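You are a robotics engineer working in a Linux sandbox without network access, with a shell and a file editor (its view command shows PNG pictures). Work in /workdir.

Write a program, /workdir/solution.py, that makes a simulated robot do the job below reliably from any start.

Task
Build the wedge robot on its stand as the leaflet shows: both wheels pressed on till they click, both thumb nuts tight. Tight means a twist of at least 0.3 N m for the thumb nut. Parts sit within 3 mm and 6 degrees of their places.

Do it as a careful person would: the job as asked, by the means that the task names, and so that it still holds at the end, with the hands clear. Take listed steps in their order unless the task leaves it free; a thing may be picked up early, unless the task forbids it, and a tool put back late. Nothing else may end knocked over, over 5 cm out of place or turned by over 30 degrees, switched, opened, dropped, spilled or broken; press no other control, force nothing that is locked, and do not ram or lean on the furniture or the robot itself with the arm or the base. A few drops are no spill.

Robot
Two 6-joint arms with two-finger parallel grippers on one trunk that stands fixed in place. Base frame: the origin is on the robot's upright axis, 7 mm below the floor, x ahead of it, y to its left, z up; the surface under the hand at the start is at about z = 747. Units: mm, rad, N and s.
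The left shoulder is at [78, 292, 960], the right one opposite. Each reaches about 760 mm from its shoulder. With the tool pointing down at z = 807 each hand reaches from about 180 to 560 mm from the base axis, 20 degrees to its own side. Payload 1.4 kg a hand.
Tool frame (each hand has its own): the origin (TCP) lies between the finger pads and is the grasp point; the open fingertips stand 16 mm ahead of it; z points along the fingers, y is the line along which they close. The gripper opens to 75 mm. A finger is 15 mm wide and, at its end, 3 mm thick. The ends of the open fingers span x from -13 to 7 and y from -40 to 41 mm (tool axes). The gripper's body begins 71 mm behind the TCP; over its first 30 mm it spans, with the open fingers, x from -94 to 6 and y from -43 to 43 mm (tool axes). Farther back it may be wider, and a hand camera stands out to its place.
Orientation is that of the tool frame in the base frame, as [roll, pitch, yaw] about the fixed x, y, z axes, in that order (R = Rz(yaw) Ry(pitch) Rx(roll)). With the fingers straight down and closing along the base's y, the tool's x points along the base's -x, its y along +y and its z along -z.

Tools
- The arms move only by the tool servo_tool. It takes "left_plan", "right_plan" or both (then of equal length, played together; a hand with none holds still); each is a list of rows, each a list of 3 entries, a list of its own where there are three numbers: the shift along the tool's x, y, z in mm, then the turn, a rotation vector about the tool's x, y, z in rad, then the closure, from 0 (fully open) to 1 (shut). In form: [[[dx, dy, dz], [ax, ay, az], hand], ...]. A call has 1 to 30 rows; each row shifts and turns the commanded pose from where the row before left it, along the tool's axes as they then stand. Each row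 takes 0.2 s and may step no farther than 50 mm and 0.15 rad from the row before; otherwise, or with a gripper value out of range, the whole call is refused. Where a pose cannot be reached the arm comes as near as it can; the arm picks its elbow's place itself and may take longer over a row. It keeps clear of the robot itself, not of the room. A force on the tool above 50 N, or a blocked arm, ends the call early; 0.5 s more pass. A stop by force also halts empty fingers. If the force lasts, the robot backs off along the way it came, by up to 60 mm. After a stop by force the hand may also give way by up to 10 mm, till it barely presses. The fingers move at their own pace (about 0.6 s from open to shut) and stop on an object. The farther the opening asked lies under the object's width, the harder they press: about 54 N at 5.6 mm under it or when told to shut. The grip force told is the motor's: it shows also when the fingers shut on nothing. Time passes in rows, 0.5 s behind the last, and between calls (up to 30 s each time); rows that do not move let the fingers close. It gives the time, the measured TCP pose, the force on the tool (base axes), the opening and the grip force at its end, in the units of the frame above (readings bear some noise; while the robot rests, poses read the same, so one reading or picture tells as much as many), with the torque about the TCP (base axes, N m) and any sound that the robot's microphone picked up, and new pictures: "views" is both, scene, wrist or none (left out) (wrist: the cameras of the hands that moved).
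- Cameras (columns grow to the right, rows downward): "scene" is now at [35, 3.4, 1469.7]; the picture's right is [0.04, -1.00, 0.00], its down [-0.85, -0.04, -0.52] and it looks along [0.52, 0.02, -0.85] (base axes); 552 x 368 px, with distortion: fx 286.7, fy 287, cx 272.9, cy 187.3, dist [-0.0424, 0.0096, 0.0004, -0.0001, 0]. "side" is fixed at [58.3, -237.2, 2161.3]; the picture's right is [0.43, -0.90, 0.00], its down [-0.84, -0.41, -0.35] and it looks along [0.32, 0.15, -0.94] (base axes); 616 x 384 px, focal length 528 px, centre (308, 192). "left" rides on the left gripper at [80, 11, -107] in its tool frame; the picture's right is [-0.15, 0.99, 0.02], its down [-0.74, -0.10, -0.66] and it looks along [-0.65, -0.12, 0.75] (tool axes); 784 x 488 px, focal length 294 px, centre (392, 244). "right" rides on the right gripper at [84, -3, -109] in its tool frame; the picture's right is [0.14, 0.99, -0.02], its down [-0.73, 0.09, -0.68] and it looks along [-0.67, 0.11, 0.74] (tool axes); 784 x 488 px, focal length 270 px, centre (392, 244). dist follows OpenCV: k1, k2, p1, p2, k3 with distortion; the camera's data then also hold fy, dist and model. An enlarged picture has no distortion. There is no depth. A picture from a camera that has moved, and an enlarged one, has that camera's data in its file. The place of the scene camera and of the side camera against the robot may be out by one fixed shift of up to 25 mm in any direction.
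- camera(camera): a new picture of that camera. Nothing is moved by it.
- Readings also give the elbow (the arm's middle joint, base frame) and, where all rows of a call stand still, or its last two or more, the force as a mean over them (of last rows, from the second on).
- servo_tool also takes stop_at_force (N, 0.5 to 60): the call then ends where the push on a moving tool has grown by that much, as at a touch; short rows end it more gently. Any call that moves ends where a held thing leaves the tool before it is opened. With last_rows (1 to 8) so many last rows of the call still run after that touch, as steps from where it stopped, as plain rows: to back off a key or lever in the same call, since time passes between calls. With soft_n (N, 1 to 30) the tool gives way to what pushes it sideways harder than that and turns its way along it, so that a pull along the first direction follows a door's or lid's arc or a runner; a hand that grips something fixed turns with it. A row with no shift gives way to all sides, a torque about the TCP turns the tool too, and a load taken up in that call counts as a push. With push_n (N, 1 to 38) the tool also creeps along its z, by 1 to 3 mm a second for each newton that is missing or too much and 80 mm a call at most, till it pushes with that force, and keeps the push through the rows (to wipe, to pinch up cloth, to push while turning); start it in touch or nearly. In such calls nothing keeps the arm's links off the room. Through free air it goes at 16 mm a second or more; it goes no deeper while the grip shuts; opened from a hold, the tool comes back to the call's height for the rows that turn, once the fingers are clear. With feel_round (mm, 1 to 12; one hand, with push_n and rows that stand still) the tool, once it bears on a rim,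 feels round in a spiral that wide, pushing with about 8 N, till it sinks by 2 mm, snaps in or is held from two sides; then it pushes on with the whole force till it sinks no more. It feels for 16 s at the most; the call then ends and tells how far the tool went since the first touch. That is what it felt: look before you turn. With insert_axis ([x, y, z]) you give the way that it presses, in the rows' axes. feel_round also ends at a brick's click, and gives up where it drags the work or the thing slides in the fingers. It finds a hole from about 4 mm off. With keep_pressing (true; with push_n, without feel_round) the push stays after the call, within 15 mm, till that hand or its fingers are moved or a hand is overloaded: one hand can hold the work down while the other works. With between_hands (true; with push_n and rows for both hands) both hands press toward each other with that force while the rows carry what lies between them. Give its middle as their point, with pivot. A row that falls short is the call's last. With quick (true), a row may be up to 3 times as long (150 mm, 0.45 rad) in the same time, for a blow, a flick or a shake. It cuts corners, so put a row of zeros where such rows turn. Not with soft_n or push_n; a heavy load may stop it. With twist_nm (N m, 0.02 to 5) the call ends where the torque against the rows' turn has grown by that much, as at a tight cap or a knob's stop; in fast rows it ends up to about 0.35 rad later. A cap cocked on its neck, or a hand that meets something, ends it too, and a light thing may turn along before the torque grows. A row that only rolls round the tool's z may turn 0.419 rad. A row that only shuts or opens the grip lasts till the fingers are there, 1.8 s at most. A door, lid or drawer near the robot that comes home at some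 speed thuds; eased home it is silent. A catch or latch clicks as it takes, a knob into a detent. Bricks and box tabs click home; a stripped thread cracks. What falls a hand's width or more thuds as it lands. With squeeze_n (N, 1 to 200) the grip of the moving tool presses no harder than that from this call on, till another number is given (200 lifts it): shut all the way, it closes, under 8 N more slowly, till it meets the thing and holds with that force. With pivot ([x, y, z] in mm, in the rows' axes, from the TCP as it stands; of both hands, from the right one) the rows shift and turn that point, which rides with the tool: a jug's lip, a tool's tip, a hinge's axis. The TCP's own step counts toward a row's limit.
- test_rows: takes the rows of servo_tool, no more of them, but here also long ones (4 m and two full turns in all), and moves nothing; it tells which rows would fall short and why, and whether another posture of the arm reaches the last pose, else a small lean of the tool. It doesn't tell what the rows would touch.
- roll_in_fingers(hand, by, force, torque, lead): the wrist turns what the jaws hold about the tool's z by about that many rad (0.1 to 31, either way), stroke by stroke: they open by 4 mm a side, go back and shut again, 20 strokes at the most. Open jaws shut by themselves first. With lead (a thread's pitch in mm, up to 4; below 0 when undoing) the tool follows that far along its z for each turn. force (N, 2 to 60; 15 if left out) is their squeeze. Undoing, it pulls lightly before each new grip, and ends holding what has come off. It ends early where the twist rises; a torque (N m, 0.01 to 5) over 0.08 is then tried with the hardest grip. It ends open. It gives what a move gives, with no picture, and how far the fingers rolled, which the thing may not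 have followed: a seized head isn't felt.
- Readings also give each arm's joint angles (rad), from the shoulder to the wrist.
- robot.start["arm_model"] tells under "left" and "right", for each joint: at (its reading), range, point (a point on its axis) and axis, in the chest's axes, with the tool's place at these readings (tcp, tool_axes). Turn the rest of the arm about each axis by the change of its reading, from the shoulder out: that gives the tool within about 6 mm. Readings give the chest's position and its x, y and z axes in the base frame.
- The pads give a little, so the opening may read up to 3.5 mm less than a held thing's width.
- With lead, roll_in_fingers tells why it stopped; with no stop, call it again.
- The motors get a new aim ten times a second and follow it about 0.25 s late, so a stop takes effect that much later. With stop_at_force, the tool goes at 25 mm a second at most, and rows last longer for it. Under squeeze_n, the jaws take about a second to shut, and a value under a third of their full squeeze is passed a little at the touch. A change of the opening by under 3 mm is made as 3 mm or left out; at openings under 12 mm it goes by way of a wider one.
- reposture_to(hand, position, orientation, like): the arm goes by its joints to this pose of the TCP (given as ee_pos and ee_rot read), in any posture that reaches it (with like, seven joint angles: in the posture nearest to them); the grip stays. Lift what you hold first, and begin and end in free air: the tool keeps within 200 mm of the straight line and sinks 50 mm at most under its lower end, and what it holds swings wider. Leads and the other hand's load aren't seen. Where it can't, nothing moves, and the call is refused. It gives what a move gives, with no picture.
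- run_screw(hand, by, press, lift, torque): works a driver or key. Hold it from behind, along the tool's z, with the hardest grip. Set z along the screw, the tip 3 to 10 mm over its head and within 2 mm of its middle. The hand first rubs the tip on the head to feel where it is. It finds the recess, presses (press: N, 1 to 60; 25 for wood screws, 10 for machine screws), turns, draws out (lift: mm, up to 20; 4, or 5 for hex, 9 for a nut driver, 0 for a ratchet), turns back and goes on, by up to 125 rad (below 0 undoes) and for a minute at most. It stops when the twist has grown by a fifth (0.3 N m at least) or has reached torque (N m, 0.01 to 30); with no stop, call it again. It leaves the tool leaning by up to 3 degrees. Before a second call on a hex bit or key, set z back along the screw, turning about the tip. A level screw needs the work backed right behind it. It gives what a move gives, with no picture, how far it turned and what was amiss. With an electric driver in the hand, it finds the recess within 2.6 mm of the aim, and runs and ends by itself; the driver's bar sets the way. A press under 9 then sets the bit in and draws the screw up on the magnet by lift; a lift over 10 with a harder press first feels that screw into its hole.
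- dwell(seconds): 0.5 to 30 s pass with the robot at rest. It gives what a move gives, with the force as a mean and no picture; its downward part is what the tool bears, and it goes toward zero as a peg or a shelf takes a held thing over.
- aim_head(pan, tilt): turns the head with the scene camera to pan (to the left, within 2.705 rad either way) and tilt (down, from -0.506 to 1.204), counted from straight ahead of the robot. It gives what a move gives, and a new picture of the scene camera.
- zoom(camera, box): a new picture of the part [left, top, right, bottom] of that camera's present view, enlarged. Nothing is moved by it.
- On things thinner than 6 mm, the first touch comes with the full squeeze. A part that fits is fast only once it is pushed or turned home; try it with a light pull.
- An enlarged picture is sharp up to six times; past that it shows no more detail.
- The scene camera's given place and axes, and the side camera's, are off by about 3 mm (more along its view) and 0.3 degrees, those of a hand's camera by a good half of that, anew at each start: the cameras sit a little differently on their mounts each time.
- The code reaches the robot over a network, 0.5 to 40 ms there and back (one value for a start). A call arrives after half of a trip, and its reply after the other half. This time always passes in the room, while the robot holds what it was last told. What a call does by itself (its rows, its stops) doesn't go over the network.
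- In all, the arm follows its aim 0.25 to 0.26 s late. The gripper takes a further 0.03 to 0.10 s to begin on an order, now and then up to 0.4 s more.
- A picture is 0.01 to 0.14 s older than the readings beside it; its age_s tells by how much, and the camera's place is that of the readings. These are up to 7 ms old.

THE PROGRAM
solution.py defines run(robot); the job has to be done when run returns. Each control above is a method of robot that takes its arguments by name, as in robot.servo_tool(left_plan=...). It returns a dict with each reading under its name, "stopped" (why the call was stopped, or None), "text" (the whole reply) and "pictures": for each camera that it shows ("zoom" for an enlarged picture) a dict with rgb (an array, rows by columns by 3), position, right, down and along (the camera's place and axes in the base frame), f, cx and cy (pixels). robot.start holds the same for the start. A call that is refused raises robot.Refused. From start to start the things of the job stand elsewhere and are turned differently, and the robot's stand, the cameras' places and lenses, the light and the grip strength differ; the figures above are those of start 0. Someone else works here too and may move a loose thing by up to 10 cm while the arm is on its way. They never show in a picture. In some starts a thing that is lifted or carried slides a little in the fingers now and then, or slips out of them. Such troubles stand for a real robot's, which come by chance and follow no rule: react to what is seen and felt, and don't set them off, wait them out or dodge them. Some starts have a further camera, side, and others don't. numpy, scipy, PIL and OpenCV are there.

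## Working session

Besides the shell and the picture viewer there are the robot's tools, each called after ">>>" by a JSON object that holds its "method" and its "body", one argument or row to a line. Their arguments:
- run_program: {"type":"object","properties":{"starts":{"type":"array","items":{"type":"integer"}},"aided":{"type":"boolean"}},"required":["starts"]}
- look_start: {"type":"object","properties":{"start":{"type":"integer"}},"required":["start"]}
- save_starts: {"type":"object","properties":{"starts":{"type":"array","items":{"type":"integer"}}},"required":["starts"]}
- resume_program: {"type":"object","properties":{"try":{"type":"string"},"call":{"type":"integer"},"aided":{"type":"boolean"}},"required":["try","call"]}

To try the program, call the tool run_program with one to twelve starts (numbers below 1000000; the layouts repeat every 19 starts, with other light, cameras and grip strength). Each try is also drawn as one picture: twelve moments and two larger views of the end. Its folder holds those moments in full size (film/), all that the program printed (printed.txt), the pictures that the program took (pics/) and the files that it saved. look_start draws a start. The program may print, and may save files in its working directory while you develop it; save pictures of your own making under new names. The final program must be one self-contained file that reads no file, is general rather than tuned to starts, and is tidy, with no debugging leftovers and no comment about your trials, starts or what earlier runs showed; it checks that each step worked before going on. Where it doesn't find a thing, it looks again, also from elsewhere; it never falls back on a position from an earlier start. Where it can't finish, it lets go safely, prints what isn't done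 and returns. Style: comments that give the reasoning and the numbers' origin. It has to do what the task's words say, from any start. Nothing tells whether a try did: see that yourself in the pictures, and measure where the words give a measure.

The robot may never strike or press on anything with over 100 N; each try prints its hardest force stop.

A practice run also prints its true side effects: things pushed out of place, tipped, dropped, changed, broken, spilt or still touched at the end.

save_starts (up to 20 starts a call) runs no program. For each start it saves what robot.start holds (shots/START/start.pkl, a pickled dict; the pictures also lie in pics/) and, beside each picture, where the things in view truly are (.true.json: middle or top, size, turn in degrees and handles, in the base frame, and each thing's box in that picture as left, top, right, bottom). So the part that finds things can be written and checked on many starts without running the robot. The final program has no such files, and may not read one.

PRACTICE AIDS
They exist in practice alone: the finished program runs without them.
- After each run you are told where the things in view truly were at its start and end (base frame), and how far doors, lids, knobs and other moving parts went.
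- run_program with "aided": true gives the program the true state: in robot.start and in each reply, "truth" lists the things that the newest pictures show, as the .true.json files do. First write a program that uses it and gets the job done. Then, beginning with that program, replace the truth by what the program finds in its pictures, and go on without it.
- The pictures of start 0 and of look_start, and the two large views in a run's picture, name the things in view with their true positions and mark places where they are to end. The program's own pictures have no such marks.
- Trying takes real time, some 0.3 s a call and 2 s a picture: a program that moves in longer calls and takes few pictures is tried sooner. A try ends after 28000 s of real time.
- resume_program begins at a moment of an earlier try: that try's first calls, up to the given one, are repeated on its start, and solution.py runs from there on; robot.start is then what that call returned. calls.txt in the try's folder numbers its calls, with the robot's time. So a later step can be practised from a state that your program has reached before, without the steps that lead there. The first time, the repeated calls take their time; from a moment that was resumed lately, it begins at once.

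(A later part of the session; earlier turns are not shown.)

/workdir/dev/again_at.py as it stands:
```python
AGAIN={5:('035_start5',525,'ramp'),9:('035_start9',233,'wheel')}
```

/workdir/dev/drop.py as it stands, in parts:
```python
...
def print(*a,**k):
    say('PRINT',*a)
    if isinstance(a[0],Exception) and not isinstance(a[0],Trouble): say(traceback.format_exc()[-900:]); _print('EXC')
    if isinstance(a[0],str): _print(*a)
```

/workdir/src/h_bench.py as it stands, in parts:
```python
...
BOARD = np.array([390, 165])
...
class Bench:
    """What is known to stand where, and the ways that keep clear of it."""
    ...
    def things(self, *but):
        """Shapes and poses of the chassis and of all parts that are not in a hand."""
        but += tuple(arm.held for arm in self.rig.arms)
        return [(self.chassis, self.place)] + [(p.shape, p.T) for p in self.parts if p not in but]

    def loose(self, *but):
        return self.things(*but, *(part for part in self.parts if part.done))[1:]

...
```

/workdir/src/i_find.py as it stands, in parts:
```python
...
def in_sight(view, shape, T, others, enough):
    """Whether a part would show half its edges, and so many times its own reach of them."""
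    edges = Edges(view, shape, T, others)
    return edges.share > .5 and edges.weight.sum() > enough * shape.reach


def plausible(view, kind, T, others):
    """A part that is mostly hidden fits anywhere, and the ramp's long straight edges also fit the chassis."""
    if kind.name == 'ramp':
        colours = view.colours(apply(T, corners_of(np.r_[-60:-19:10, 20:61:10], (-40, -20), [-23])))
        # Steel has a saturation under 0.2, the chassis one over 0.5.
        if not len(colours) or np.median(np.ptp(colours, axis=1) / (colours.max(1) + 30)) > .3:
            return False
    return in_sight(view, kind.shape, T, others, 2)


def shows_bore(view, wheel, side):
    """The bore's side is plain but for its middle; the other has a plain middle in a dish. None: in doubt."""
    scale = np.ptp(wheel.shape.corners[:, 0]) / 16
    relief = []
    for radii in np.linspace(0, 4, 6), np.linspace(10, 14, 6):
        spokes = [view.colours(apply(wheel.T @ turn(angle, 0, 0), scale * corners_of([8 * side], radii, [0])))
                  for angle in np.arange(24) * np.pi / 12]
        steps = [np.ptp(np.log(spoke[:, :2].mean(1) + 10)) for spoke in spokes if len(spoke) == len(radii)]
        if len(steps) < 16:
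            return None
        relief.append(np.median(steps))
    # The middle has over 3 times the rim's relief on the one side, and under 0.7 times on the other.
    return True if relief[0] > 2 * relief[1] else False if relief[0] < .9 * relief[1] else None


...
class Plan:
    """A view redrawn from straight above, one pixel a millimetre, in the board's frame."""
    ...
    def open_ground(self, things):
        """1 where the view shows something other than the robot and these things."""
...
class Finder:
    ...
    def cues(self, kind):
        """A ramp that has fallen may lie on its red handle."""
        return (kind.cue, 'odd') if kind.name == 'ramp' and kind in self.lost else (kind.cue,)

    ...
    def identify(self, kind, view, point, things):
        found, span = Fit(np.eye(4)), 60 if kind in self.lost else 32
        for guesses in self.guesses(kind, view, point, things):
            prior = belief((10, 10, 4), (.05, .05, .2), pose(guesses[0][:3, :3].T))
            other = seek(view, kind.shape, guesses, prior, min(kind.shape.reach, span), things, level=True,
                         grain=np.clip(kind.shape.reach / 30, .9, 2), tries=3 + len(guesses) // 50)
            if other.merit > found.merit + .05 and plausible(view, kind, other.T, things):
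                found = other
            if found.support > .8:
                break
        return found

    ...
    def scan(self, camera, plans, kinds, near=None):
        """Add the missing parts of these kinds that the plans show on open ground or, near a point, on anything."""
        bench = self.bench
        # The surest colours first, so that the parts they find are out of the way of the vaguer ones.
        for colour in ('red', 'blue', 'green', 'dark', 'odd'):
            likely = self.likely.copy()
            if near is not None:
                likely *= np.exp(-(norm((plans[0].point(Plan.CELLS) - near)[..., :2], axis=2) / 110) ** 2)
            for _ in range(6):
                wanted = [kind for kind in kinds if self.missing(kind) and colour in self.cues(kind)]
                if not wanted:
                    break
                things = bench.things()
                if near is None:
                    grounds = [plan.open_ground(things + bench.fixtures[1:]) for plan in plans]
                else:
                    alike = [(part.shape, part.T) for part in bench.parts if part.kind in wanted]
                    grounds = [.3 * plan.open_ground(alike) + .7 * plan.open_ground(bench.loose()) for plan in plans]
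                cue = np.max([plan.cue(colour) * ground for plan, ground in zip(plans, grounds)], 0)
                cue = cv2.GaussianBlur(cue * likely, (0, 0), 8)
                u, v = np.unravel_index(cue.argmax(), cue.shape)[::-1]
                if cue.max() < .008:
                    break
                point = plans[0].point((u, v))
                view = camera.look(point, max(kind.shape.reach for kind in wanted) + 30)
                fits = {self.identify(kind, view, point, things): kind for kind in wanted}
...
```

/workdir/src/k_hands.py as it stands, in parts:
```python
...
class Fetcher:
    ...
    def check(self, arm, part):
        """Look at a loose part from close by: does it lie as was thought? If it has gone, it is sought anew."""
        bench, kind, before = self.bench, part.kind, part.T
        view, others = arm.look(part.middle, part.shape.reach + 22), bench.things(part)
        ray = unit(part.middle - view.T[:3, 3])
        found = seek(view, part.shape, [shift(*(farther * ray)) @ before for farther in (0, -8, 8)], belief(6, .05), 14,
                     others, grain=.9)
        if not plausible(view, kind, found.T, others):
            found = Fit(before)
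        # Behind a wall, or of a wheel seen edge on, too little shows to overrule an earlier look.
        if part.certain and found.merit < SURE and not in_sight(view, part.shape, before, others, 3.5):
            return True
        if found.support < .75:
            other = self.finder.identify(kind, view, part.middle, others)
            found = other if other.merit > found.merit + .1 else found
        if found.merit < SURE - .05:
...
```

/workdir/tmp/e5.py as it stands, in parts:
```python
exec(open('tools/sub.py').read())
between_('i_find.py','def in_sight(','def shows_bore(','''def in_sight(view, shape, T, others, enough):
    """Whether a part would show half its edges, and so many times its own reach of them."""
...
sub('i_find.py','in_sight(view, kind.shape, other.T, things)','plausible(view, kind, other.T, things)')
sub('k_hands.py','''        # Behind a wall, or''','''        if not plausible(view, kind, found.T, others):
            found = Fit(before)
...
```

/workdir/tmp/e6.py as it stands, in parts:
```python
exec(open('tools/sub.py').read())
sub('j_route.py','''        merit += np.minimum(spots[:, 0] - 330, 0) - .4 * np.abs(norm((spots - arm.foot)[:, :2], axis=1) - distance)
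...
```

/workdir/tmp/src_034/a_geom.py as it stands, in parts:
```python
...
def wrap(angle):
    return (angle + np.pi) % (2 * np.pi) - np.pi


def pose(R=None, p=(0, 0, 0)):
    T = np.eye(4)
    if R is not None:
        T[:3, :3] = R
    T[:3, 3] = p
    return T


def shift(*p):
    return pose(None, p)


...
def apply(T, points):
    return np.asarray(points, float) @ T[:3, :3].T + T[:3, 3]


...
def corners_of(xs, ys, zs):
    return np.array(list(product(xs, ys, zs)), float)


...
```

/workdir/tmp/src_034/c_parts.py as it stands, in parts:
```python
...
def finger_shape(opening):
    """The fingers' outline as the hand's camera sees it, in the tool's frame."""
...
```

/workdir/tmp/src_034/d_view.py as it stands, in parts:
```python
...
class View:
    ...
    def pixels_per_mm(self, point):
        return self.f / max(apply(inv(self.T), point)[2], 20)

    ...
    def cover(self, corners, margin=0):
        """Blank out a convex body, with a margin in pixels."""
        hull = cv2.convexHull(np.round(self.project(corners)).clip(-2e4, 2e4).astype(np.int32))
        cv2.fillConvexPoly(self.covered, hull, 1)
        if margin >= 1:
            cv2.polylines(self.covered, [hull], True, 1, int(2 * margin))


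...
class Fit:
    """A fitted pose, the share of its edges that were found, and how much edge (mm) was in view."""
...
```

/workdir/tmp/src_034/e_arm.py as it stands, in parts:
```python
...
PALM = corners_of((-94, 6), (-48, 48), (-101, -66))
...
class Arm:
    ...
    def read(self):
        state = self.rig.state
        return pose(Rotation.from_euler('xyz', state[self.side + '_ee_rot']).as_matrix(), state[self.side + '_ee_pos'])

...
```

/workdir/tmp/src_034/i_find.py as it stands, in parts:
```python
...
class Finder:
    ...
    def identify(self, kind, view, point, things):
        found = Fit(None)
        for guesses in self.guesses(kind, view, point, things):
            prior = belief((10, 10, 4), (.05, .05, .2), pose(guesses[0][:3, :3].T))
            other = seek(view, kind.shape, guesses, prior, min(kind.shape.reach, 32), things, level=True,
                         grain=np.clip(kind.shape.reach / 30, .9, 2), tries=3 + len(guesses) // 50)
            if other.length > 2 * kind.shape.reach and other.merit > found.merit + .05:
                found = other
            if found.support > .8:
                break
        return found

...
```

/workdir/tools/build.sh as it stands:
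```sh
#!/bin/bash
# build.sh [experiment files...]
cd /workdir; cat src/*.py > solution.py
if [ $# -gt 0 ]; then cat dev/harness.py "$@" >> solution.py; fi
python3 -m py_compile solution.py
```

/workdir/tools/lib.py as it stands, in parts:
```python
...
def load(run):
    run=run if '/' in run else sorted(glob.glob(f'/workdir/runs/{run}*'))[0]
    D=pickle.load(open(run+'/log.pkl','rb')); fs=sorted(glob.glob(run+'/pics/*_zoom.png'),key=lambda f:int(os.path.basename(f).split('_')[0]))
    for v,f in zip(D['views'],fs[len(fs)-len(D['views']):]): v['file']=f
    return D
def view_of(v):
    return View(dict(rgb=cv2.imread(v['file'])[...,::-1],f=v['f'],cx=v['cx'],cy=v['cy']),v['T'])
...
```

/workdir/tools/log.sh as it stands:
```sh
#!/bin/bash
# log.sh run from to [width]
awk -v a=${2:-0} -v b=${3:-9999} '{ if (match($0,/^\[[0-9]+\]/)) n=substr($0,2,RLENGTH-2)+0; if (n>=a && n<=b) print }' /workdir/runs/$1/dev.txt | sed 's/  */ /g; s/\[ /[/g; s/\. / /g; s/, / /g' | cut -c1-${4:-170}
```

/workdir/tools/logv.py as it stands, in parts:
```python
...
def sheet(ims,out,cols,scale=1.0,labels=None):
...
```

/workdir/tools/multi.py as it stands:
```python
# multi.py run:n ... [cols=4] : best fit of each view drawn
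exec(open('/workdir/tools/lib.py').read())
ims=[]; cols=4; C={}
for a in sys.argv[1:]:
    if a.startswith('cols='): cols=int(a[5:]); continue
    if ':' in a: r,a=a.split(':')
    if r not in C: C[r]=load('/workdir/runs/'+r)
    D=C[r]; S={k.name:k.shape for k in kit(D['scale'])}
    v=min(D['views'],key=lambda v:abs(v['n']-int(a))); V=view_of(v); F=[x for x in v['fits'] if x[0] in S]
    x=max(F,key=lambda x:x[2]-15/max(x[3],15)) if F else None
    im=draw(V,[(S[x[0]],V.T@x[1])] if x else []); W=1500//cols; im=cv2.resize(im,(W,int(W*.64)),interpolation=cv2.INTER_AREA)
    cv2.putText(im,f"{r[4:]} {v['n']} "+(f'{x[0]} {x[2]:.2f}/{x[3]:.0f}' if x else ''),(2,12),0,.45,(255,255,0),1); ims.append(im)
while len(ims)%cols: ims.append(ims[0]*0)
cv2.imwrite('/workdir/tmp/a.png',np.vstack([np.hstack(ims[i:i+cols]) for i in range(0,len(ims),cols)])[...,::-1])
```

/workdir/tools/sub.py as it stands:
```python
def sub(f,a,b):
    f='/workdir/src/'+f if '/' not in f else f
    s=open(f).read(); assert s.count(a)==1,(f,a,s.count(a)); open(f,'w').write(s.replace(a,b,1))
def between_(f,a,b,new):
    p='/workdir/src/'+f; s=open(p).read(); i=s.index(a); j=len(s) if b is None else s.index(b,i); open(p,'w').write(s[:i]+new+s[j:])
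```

```bash
cd /workdir && tools/log.sh 039_start5 564 700 120 | grep -v "ramp 0.00/0" | head -40 | awk '{printf "%s; ",$0}'; python3 tools/multi.py 039_start5:568 571 574 577 cols=2 2>&1 | tail -3
```

```text
[566] identify ramp 0.45/1175 [286 -37 766.]; [574] identify ramp 0.57/792 [599 97 766.]; [575] identify ramp 0.56/935 [584 -57 766.]; [576] identify ramp 0.56/932 [601 220 766.]; [577] identify ramp 0.63/828 [595 61 766.]; [577] add ramp@[584 -0 813.]; [579] visit ramp@[584 -0 813.] right [525 0 871.]; [580] identify ramp 0.57/772 [584 -0 813.]; [581] check False ramp@[584 -0 813.] certain False ; [583] visit ramp@[273 10 758.] left [271 9 881.]; [585] identify ramp 0.61/398 [398 62 766.]; [585] add ramp@[337 98 806.]; [586] visit ramp@[337 98 806.] left [326 98 859.]; [595] identify ramp 0.47/363 [337 54 766.]; [598] identify ramp 0.32/332 [225 1 766.]; [598] check False ramp@[337 98 806.] certain False ramp 0.99/316; [600] visit ramp@[273 10 758.] right [240 9 876.]; [602] identify ramp 0.64/875 [405 -39 766.]; [602] add ramp@[360 25 822.]; [605] visit ramp@[360 25 822.] left [370 32 876.]; [609] identify ramp 0.23/659 [381 -17 766.]; [615] identify ramp 0.51/676 [275 -12 766.]; [616] check False ramp@[360 25 822.] certain False ramp 0.73/150; [620] visit ramp@[273 10 758.] right [267 -22 875.]; [622] identify ramp 0.40/852 [342 33 766.]; [623] identify ramp 0.61/814 [399 59 766.]; [623] add ramp@[482 86 805.]; [626] visit ramp@[482 86 805.] left [482 82 886.]; [627] identify ramp 0.62/630 [482 86 805.]; [627] check False ramp@[518 35 769.] certain True ramp 0.67/505; [627] next_move ramp@[518 35 769.] left cost 11.8 w 48 open 70 lean -50 last False to [409 301 822.]; [630] identify ramp 0.73/433 [518 35 769.]; [630] check False ramp@[538 34 764.] certain True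 ramp 0.73/433; [630] take False width 69.9; [630] odd_holds 10; [630] next_move ramp@[538 34 764.] right cost 12.6 w 48 open 70 lean -50 last False to [246 -230 822.]; [635] identify ramp 0.70/416 [538 34 764.]; [635] check True ramp@[542 26 748.] certain True ramp 0.70/416; [643] take False width 69.9; [647] visit ramp@[542 26 748.] left [484 25 807.]; 
```

View /workdir/tmp/a.png

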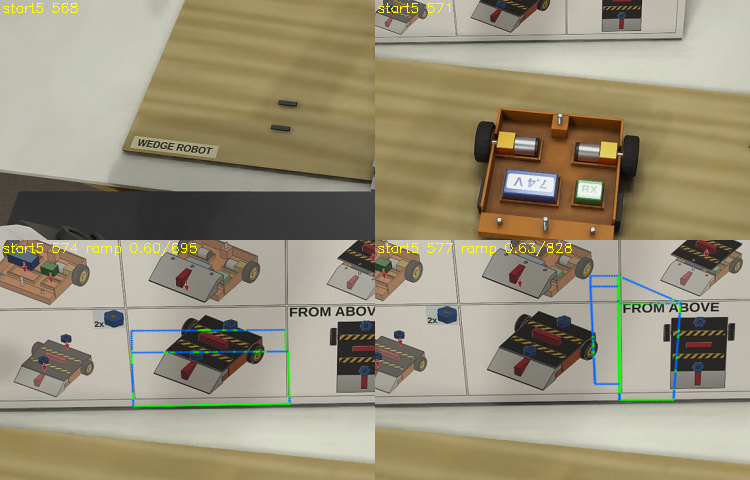

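```bash
cd /workdir && cat > tmp/e7.py <<'EOF'
exec(open('tools/sub.py').read())
sub('i_find.py','min(kind.shape.reach, span)','min(kind.shape.reach, 32)')
sub('i_find.py','found, span = Fit(np.eye(4)), 60 if kind in self.lost else 32','found = Fit(np.eye(4))')
between_('i_find.py','def plausible(','def shows_bore(','''def plausible(view, kind, found, others):
    """A part that is mostly hidden fits anywhere, and the ramp's long straight edges fit those of many things."""
    if kind.name == 'ramp':
        colours = view.colours(apply(found.T, corners_of(np.r_[-60:-19:10, 20:61:10], (-40, -20), [-23])))
        # Steel has a saturation under 0.2, the chassis one over 0.5.
        if found.support < .7 or not len(colours) or np.median(np.ptp(colours, axis=1) / (colours.max(1) + 30)) > .3:
            return False
    return in_sight(view, kind.shape, found.T, others, 2)


''')
sub('i_find.py','plausible(view, kind, other.T, things)','plausible(view, kind, other, things)')
sub('k_hands.py','plausible(view, kind, found.T, others)','plausible(view, kind, found, others)')
sub('i_find.py',"return (kind.cue, 'odd') if","return (kind.cue, 'grey') if")
sub('i_find.py',"('red', 'blue', 'green', 'dark', 'odd')","('red', 'blue', 'green', 'dark', 'odd', 'grey')")
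sub('i_find.py','''            else:
                cue = {'blue\'''','''            elif name == 'grey':
                # Steel has more blue in it than the board, but no more than the table.
                board = (np.abs(self.CELLS + self.CORNER) < self.bench.scale * BOARD - 10).all(2)
                cue = board * (b - np.median(b[board]) - .12)
            else:
                cue = {'blue\'''')
sub('i_find.py','.7 * plan.open_ground(bench.loose())','.7 * plan.open_ground(things[1:])')
EOF
python3 tmp/e7.py; awk 'length>120' src/*.py
cat > tmp/t2.py <<'EOF'
exec(open('/workdir/tools/lib.py').read())
ims=[]
for run,ref,ns in (('039_start5','035_start5',(542,555,569)),('034_start9','034_start9',(661,))):
    D=load(run); D5=pickle.load(open(f'runs/{ref}/log.pkl','rb')); s=D5['scale']
    class R: arms=[]
    b=Bench(R,s,D5['board']@shift(0,10*s,20*s))
    for n in ns:
        v=[v for v in D['views'] if v['n']==n][0]; V=view_of(v)
        if v['camera']!='scene':
            tool=v['tool'][v['camera']]
            for c in finger_shape(75).hulls+[PALM]: V.cover(apply(tool,c),1.2*V.pixels_per_mm(tool[:3,3]))
        P=Plan(b,V); c=cv2.GaussianBlur(P.cue('grey')*P.open_ground([]),(0,0),8); print(c.max())
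        ims+=[P.colour.astype(np.uint8)*P.open_ground([])[...,None],np.dstack([(c*700).clip(0,255).astype(np.uint8)]*3)]
sheet(ims,'tmp/a.png',2,.4)
EOF
python3 tmp/t2.py
```

```text
0.24738815
0.19152775
0.0
0.2258312
```

View /workdir/tmp/a.png

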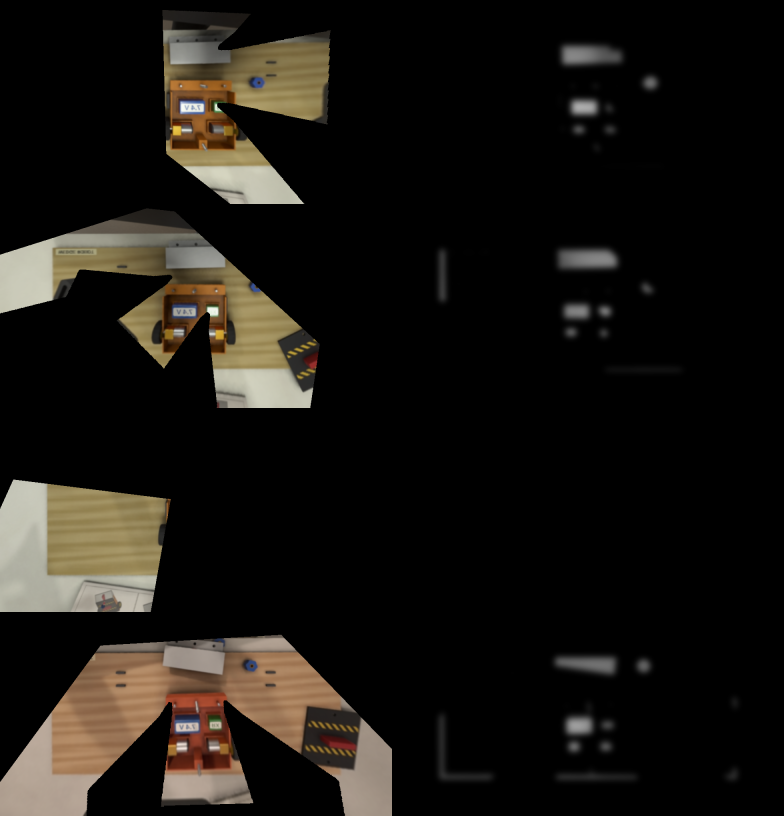

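```bash
cd /workdir && echo "AGAIN={5:('035_start5',525,'ramp'),9:('034_start9',657,'ramp')}; LIMIT[:]=[400,1500]" > dev/again_at.py; tools/build.sh dev/trace.py dev/full.py dev/again.py dev/again_at.py
```

```text
(no output)
```

>>> {"method": "resume_program", "body": {
  "try": "035_start5",
  "call": 525,
  "aided": true
}}

```text
start 5: the program ran to its end; ended at 1339 s after 102 calls; force stops 0; side effects: none; picture: runs/040_start5/film.png
truly, at the start (base frame, mm): gear motor middle [380.0, 129.0, 763.0], turned -14.0 degrees; gear motor middle [309.0, -121.0, 763.0], turned 108.0 degrees; battery pack middle [261.0, 269.0, 763.0], turned 111.0 degrees; radio receiver middle [231.0, 113.0, 762.0], turned -89.0 degrees; front ramp middle [498.0, 330.0, 768.0], turned 153.0 degrees; top plate middle [430.0, -307.0, 763.0], turned 57.0 degrees; robot wheel middle [279.0, 211.0, 776.0], turned -14.0 degrees; robot wheel middle [232.0, -173.0, 776.0], turned 173.0 degrees; thumb nut middle [273.0, -133.0, 760.0], turned 81.0 degrees; thumb nut middle [312.0, -387.0, 751.0], turned 95.0 degrees; robot chassis middle [356.0, 7.0, 793.0], turned -97.0 degrees; wedge work board middle [347.0, 8.0, 761.0], turned -97.0 degrees; wedge robot leaflet middle [660.0, 62.0, 877.0], turned -89.0 degrees
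truly, at the end (base frame, mm): gear motor middle [393.0, 53.0, 787.0], turned 78.0 degrees; gear motor middle [381.0, -47.0, 787.0], turned 167.0 degrees; battery pack middle [342.0, 31.0, 786.0], turned 83.0 degrees; radio receiver middle [334.0, -30.0, 785.0], turned -97.0 degrees; front ramp middle [269.0, 17.0, 783.0], turned -97.0 degrees; top plate middle [430.0, -307.0, 763.0], turned 57.0 degrees; robot wheel middle [396.0, 80.0, 787.0], turned -6.0 degrees; robot wheel middle [378.0, -74.0, 787.0], turned 173.0 degrees; thumb nut middle [271.0, -133.0, 760.0], turned 81.0 degrees; thumb nut middle [312.0, -387.0, 751.0], turned 95.0 degrees
ramp True
```

>>> {"method": "resume_program", "body": {
  "try": "034_start9",
  "call": 657,
  "aided": true
}}

```text
start 9: the program ran to its end; ended at 1798 s after 69 calls; force stops 0; side effects: none; picture: runs/041_start9/film.png
truly, at the start (base frame, mm): gear motor middle [397.0, 171.0, 755.0], turned 172.0 degrees; gear motor middle [495.0, -101.0, 755.0], turned -89.0 degrees; battery pack middle [270.0, 273.0, 754.0], turned -177.0 degrees; radio receiver middle [407.0, 321.0, 753.0], turned -166.0 degrees; front ramp middle [489.0, 243.0, 760.0], turned -78.0 degrees; top plate middle [600.0, -307.0, 754.0], turned -68.0 degrees; robot wheel middle [319.0, 184.0, 767.0], turned 130.0 degrees; robot wheel middle [398.0, -175.0, 767.0], turned -153.0 degrees; thumb nut middle [304.0, -71.0, 746.0], turned 53.0 degrees; thumb nut middle [364.0, -147.0, 751.0], turned 115.0 degrees; robot chassis middle [465.0, 20.0, 784.0], turned -76.0 degrees; wedge work board middle [456.0, 17.0, 753.0], turned -76.0 degrees
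truly, at the end (base frame, mm): gear motor middle [506.0, -23.0, 778.0], turned -146.0 degrees; gear motor middle [484.0, 76.0, 778.0], turned 104.0 degrees; battery pack middle [443.0, 37.0, 778.0], turned 103.0 degrees; radio receiver middle [455.0, -22.0, 777.0], turned -77.0 degrees; front ramp middle [378.0, 1.0, 775.0], turned -78.0 degrees; top plate middle [599.0, -306.0, 754.0], turned -68.0 degrees; robot wheel middle [512.0, -50.0, 778.0], turned -168.0 degrees; robot wheel middle [478.0, 103.0, 778.0], turned -168.0 degrees; thumb nut middle [290.0, -86.0, 743.0], turned 21.0 degrees; thumb nut middle [364.0, -146.0, 751.0], turned 115.0 degrees
ramp True
```

```bash
cd /workdir && tools/build.sh && cp solution.py tmp/clean_042.py && cat src/a_geom.py src/f_cal.py && sed -n 1,95p src/c_parts.py
```

```text
from functools import lru_cache
from itertools import product

import cv2
import numpy as np
from scipy.optimize import least_squares
from scipy.spatial import ConvexHull
from scipy.spatial.transform import Rotation

# ---------------------------------------------------------------- geometry

DEG = np.pi / 180
EX, EY, EZ = np.eye(3)
norm = np.linalg.norm


def rotv(v):
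    return cv2.Rodrigues(np.asarray(v, float))[0]


def rot_log(R):
    return Rotation.from_matrix(R).as_rotvec()


def rz(angle):
    return rotv([0, 0, angle])


def unit(v):
    v = np.asarray(v, float)
    return v / (norm(v, axis=-1, keepdims=True) + 1e-12)


def wrap(angle):
    return (angle + np.pi) % (2 * np.pi) - np.pi


def pose(R=None, p=(0, 0, 0)):
    T = np.eye(4)
    if R is not None:
        T[:3, :3] = R
    T[:3, 3] = p
    return T


def shift(*p):
    return pose(None, p)


def turn(*v):
    return pose(rotv(v))


def about(point, v):
    """A turn about an axis through a point."""
    return shift(*point) @ turn(*v) @ shift(*-point)


def inv(T):
    return pose(T[:3, :3].T, -T[:3, :3].T @ T[:3, 3])


def apply(T, points):
    return np.asarray(points, float) @ T[:3, :3].T + T[:3, 3]


def as_pose(six):
    """A pose from a shift and a rotation vector."""
    return pose(rotv(six[3:]), six[:3])


def as_six(T):
    return np.r_[T[:3, 3], rot_log(T[:3, :3])]


def angle_of(T):
    return norm(rot_log(T[:3, :3]))


def between(a, b):
    """The least rotation that takes direction a to direction b."""
    axis = np.cross(a, b)
    return rotv(unit(axis) * np.arctan2(norm(axis), np.dot(a, b)))


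def angle_between(a, b):
    return np.arctan2(norm(np.cross(a, b)), np.dot(a, b))


def heading(v):
    return np.arctan2(v[1], v[0])


def rowdot(a, b):
    return np.einsum('...i,...i->...', a, b)


def corners_of(xs, ys, zs):
    return np.array(list(product(xs, ys, zs)), float)


def straight(a, b, step):
    """Poses from a (left out) to b, at most step mm or a two-hundredth as many rad apart."""
    move = as_six(inv(a) @ b)
    count = int(max(norm(move[:3]), 200 * norm(move[3:])) / step) + 1
    return [a @ as_pose(move * (i + 1) / count) for i in range(count)]


# ------------------------------------------------------------ calibration

# The task gives the table as about 747 high, give or take a centimetre or so;
# board and stand add 28. It only aims the first looks.
ROUGH_CHASSIS_Z = 770.


def hsv_of(view):
    hsv = cv2.cvtColor(view.blurred(.8) / 255, cv2.COLOR_RGB2HSV)
    return hsv[..., 0], hsv[..., 1], hsv[..., 2]


def shaken(view, shape, found, prior, others=()):
    """A fit can lock on the wrong side of a thin rail: try again from 3 mm to each side."""
    for _ in range(3):
        tries = [fit([view], shape, found.T @ shift(*(3 * d * axis)), prior, 2.5, others)
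                 for axis in np.eye(3) for d in (1, -1)]
        best = best_of(tries)
        if best.support < found.support + .02:
            break
        found = best
    return found


def park_pose(arm):
    swing = arm.sign * 62 * DEG
    return pose(rz(swing) @ TOOL_DOWN, np.r_[(arm.foot + rz(swing) @ (215 * EX))[:2], 1000])


def find_chassis(rig):
    """The chassis as the head camera sees it, good to some centimetres."""
    shape = chassis_shape(.96)
    whole = rig.look()
    hue, saturation, _ = hsv_of(whole)
    # It is the most deeply orange thing of its size on the table.
    orange = cv2.blur(saturation ** 2 * ((hue < 30) | (hue > 355)), (25, 25))
    places = whole.on_level(np.dstack(np.meshgrid(np.arange(whole.width), np.arange(whole.height))),
                            ROUGH_CHASSIS_Z + 15)
    orange[(np.abs(places[..., 0] - 450) > 250) | (np.abs(places[..., 1]) > 420)] = 0
    for _ in range(4):
        v, u = np.unravel_index(orange.argmax(), orange.shape)
        cv2.circle(orange, (int(u), int(v)), 30, 0, -1)
        view = rig.look(places[v, u], 125)
        guesses = [pose(rz(yaw * DEG), places[v, u] - 15 * EZ + view.ray(view.project(places[v, u])) * nearer)
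                   for yaw in range(-150, -29, 3) for nearer in (-30, 0, 30)]
        prior = belief(40, (.005, .005, .1))
        found = shaken(view, shape, seek(view, shape, guesses, prior, 45, grain=1.6), prior)
        if found.support > .55:
            return found.T
    raise Trouble('the chassis was not found')


class Calibration:
    """The joints' errors, the hand cameras' seats, the kit's size and the chassis's place, from looks at it."""

    # Spreads: joint offsets and sag (rad), then what the fingers leave open of a camera's seat (mm, rad).
    ARM = np.r_[[.02] * 3, [.07] * 3, [.015] * 3, [.3] * 3, [.003] * 3]

    def __init__(self, rig, rough):
        self.rig, self.rough = rig, rough
        self.shape = chassis_shape(1.)
        self.spread = np.r_[.03, 25, 25, 25, .01, self.ARM, self.ARM]
        self.values = np.zeros(len(self.spread))
        self.looks, self.mounts = [], {}

    def unpack(self, values):
        values = values * self.spread
        place = pose(rz(heading(self.rough[:3, 0]) + values[4]), self.rough[:3, 3] + values[1:4])
        return .96 + values[0], place, dict(zip(self.rig.arms, values[5:].reshape(2, -1)))

    def expected(self, values, arm, read):
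        """The full-size chassis that would look the same to the hand's camera, in that camera's frame."""
        scale, place, arms = self.unpack(values)
        T = inv(arm.true_from(read, arms[arm][:9]) @ as_pose(arms[arm][9:]) @ self.mounts[arm]) @ place
        return pose(T[:3, :3], T[:3, 3] / scale)

    def misses(self, values):
        return np.array([as_six(inv(self.expected(values, arm, read)) @ found.T)
                         for arm, read, _, found in self.looks])

    def solve(self):
        trust = np.array([[min(1, found.support / .7) ** 4] for *_, found in self.looks])
        # This model of the arm is good to some 0.7 mm and 0.003 rad.
        error = np.r_[[.7] * 3, [.003] * 3]
        for _ in range(3):
            self.values = least_squares(lambda x: np.r_[(self.misses(x) / error * trust).ravel(), x],
                                        self.values, max_nfev=4).x
            trust = np.minimum(trust, 3 / np.abs(self.misses(self.values) / error).max(1, keepdims=True))
        self.scale, self.place, arms = self.unpack(self.values)
        for arm, mount in self.mounts.items():
            arm.errors, arm.mount = arms[arm][:9], as_pose(arms[arm][9:]) @ mount

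    def measure(self, arm, read, view, doubt):
        T = self.expected(self.values, arm, read)
        middle = apply(T, self.shape.middle)
        rolls = np.arange(-doubt, doubt + 1) * 2.5 * DEG
        guesses = [shift(*(middle * (1 + farther))) @ turn(*(unit(middle) * roll)) @ shift(*-middle) @ T
                   for roll in rolls for farther in np.arange(-min(doubt, 3), min(doubt, 3) + 1) * .04]
        prior = belief(20, .1)
        return shaken(view, self.shape, seek(view, self.shape, guesses, prior, 6 + 12 * doubt, grain=1.5), prior)

    def look(self, arm):
        count = sum(look[0] is arm for look in self.looks)
        doubt = (6, 4, 3, 2, 1)[min(count, 4)]
        view = arm.look(self.unpack(self.values)[1][:3, 3] + 15 * EZ, 90 + 8 * doubt)
        view.T = np.eye(4)
        self.looks.append((arm, arm.read, view, self.measure(arm, arm.read, view, doubt)))
        self.solve()

    def viewpoints(self, arm):
        """Poses that turn every joint a good way: share of the way out, height, yaw, lean out and lean aside."""
        for share, height, yaw, out, aside in ((.75, 170, 0, 15, 0), (.85, 150, -50, 20, 15), (1, 110, -95, 15, 0),
                                               (1, 90, -30, 35, -15), (1, 90, 95, 25, 0), (.9, 110, 50, 5, -15),
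                                               (.55, 130, 0, 0, 20)):
            for more in range(0, 50, 5):
                place = self.unpack(self.values)[1][:3, 3]
                way = (place - arm.foot) * (1, 1, 0)
                lean = rotv(rz(heading(way)) @ (aside * DEG, -(out + more) * DEG, 0))
                R = lean @ rz(heading(way) + yaw * DEG) @ TOOL_DOWN
                T = pose(R, place - (1 - share) * way + height * EZ)
                if arm.room(T) > .05:
                    yield T
                    break

    def run(self):
        for arm in self.rig.arms:
            for T in self.viewpoints(arm):
                arm.swing_to(T)
                if arm not in self.mounts and arm.seat_camera():
                    self.mounts[arm] = arm.mount
                if arm in self.mounts:
                    self.look(arm)
            arm.swing_to(park_pose(arm))
        self.looks = [(arm, read, view, best_of([found, self.measure(arm, read, view, 0)]))
                      for arm, read, view, found in self.looks]
        for arm in self.rig.arms:
            if sum(other is arm and found.support > .5 for other, *_, found in self.looks) < 4:
                raise Trouble(f'the {arm.side} hand sees too little of the chassis')
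        self.solve()
        view = self.rig.look(self.rough[:3, 3] + 15 * EZ, 105)
        eye = view.T[:3, 3]
        seen = fit([view], chassis_shape(self.scale),
                   pose(self.rough[:3, :3], eye + (self.rough[:3, 3] - eye) * self.scale / .96), belief(20, .01))
        self.rig.scene_fix = self.place @ inv(seen.T) @ self.rig.scene_fix


# ------------------------------------------------------------- the parts

def chassis_shape(scale):
    s = Shape(3.)
    body = dict(radius=.5, stands=True)
    s.box((-70, 70), (-75, 75), (0, 4), radius=.5, weight=.5)
    s.box((-70, 70), (-75, -52.1), (4, 15.8), **body)
    s.box((-67, 67), (72, 75), (4, 27.8), **body)
    s.box((-9, 9), (53.1, 72), (4, 27.7), **body)
    for d in (1, -1):
        for ys, top in (((-50, 28.5), 27.8), ((28.5, 39.5), 9), ((39.5, 75), 27.8)):
            s.box((d * 67, d * 70), ys, (4, top), **body)
        s.box((d * 20, d * 17), (19.4, 48.6), (4, 12), **body)
        for e in (1, -1):
            s.box((d * 20, d * 67), (34 + e * 11.6, 34 + e * 14.6), (4, 12), **body)
        for x, long, wide in ((-22, 28.6, 15.6), (40, 14.6, 12.6)):
            s.box((x + d * long, x + d * (long + 3)), (-19 - wide, -13 + wide), (4, 11), **body)
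            s.box((x - long, x + long), (-16 + d * wide, -16 + d * (wide + 3)), (4, 11), **body)
    for x, y, foot, top in ((48, -63, 16, 27), (-48, -63, 16, 27), (0, -63, 16, 43), (0, 63, 28, 43)):
        s.cylinder(3, foot, top - 1.5, shift(x, y, 0), ends=(), weight=.3 if x else 1)
        s.loop(1.9, top, shift(x, y, 0), 1, MARK)
    return s.finish(scale)


def board_shape(scale):
    s = Shape(4.)
    s.box((-390, 390), (-165, 165), (-9, 0))
    return s.finish(scale)


ALONG_X = pose(np.c_[EY, EZ, EX])


def motor_shape(scale):
    """x runs out along the shaft from the gearbox's face."""
    s = Shape(1.5)
    s.box((-19.9, 0), (-10.95, 10.95), (-10.95, 10.95), radius=1.)
    s.cylinder(11, -42.3, -19.9, ALONG_X, ends=())
    s.cylinder(10.6, -45.6, -42.3, ALONG_X, ends=(-1,), radius=.6, tone=DARK)
    spokes = np.array([rotv(k * np.pi / 20 * EX) @ EY for k in range(40)])
    for x, tone in ((-42.3, DARK), (-19.9, BLUE)):
        s.add(11 * spokes + x * EX, np.cross(EX, spokes), spokes, spokes, EX, MARK, tone=tone, weight=.7)
    s.cylinder(4.5, 0, 6, ALONG_X, ends=(1,), weight=.6)
    s.cylinder(3, 6, 17.9, ALONG_X, ends=(1,), radius=.6)
    return s.finish(scale)


def wheel_shape(scale):
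    """The bore opens toward -x; the dished face looks along +x."""
    s = Shape(1.5)
    s.cylinder(24, -8, 8, ALONG_X, radius=3.4, tone=DARK, weight=.5)
    for end in (-1, 1):
        s.loop(16.27, 8 * end, ALONG_X, end, MARK, tone=YELLOW, weight=2)
    s.loop(4.3, -8, ALONG_X, -1, MARK, weight=.5)
    return s.finish(scale)


def nut_shape(scale):
    s = Shape(1.25)
    upright = np.eye(4)
    lobes = 13.9 + np.cos(np.arange(72) * np.pi / 6)
    s.loop(lobes, 15, upright, 1, CORNER, tone=BLUE)
    s.loop(lobes, 4.8, upright, -1, CORNER, tone=BLUE)
    s.loop(9, 0, upright, -1, CORNER, weight=.5)
    s.loop(4.95, 15.35, upright, 1, MARK, tone=YELLOW, weight=2)
    s.loop(3.3, 15.35, upright, 1, MARK, tone=DARK)
    s.drum(12.8, 4.8, 15, slack=.4)
    s.drum(9, 0, 4.8)
    pair = [(d * x, e * y, z) for d in (1, -1) for e in (1, -1) for z in (4.8, 15)
            for x, y in ((14.8, 1.2), (13.3, 3.5), (11, 5.8))]
    for k in range(3):
        s.solid(apply(turn(0, 0, k * np.pi / 3), pair), .4)
    return s.finish(scale)


def labelled_box(scale, long, wide, high, radius, label, tone):
    s = Shape(1.5)
    s.box((-long, long), (-wide, wide), (0, high), radius=radius, tone=tone)
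    s.patch(np.array([(-1, -1), (1, -1), (1, 1), (-1, 1)]) * label, high, 3., tone=LIGHT)
    return s.finish(scale)


def plate_shape(scale):
    s = Shape(2.)
    s.box((-69.9, 69.9), (-75, 75), (0, 4.2), tone=DARK, weight=.5)
    s.box((-31.7, 31.7), (-6.65, 6.65), (4.2, 20.5), stands=True, tone=RED)
    stripe = np.array([(-56.1, 24.95), (-46.76, 24.95), (-32.3, 39.33), (-41.63, 39.33)])
    for d in (1, -1):
        s.loop(3.7, 4.2, shift(0, d * 63, 0), 1, MARK, weight=.5)
        for k in range(6):
            s.patch(d * (stripe + (18.66 * k, 0)), 4.2, .7, tone=YELLOW)
        s.repeats.append(shift(d * 18.66 * scale, 0, 0))
    return s.finish(scale)
```

```bash
cd /workdir && python3 - <<'EOF'
s=open('src/a_geom.py').read()
doc='''"""Builds the wedge robot as its leaflet shows: motors, wheels, receiver, battery, ramp, plate, thumb nuts.

The hands lie millimetres and degrees from where they are read, so the work goes by sight. Each part
has an edge model (sizes as seen on the kit, times one scale that is measured anew) which is fitted to
the pictures. Looks at the chassis first calibrate both arms; after that, a held part and its seat
are measured in the same picture, and the last millimetre is found by feel.

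Units are mm, rad and N; poses are 4 x 4 matrices, in the base frame unless said otherwise.
"""
'''
open('src/a_geom.py','w').write(doc+s)
EOF
tools/build.sh && cp solution.py tmp/clean_042.py; for n in $(grep -oE "def [a-z_]+" solution.py | cut -c5- | sort -u); do c=$(grep -cE "\b$n\b" solution.py); [ $c -lt 2 ] && echo unused $n; done
```

```text
unused wrap
```

```bash
cd /workdir && python3 - <<'EOF'
exec(open('tools/sub.py').read())
between_('a_geom.py','def wrap(','def pose(','')
EOF
tools/build.sh && cp solution.py tmp/clean_042.py; wc -l solution.py
```

```text
2428 solution.py
```

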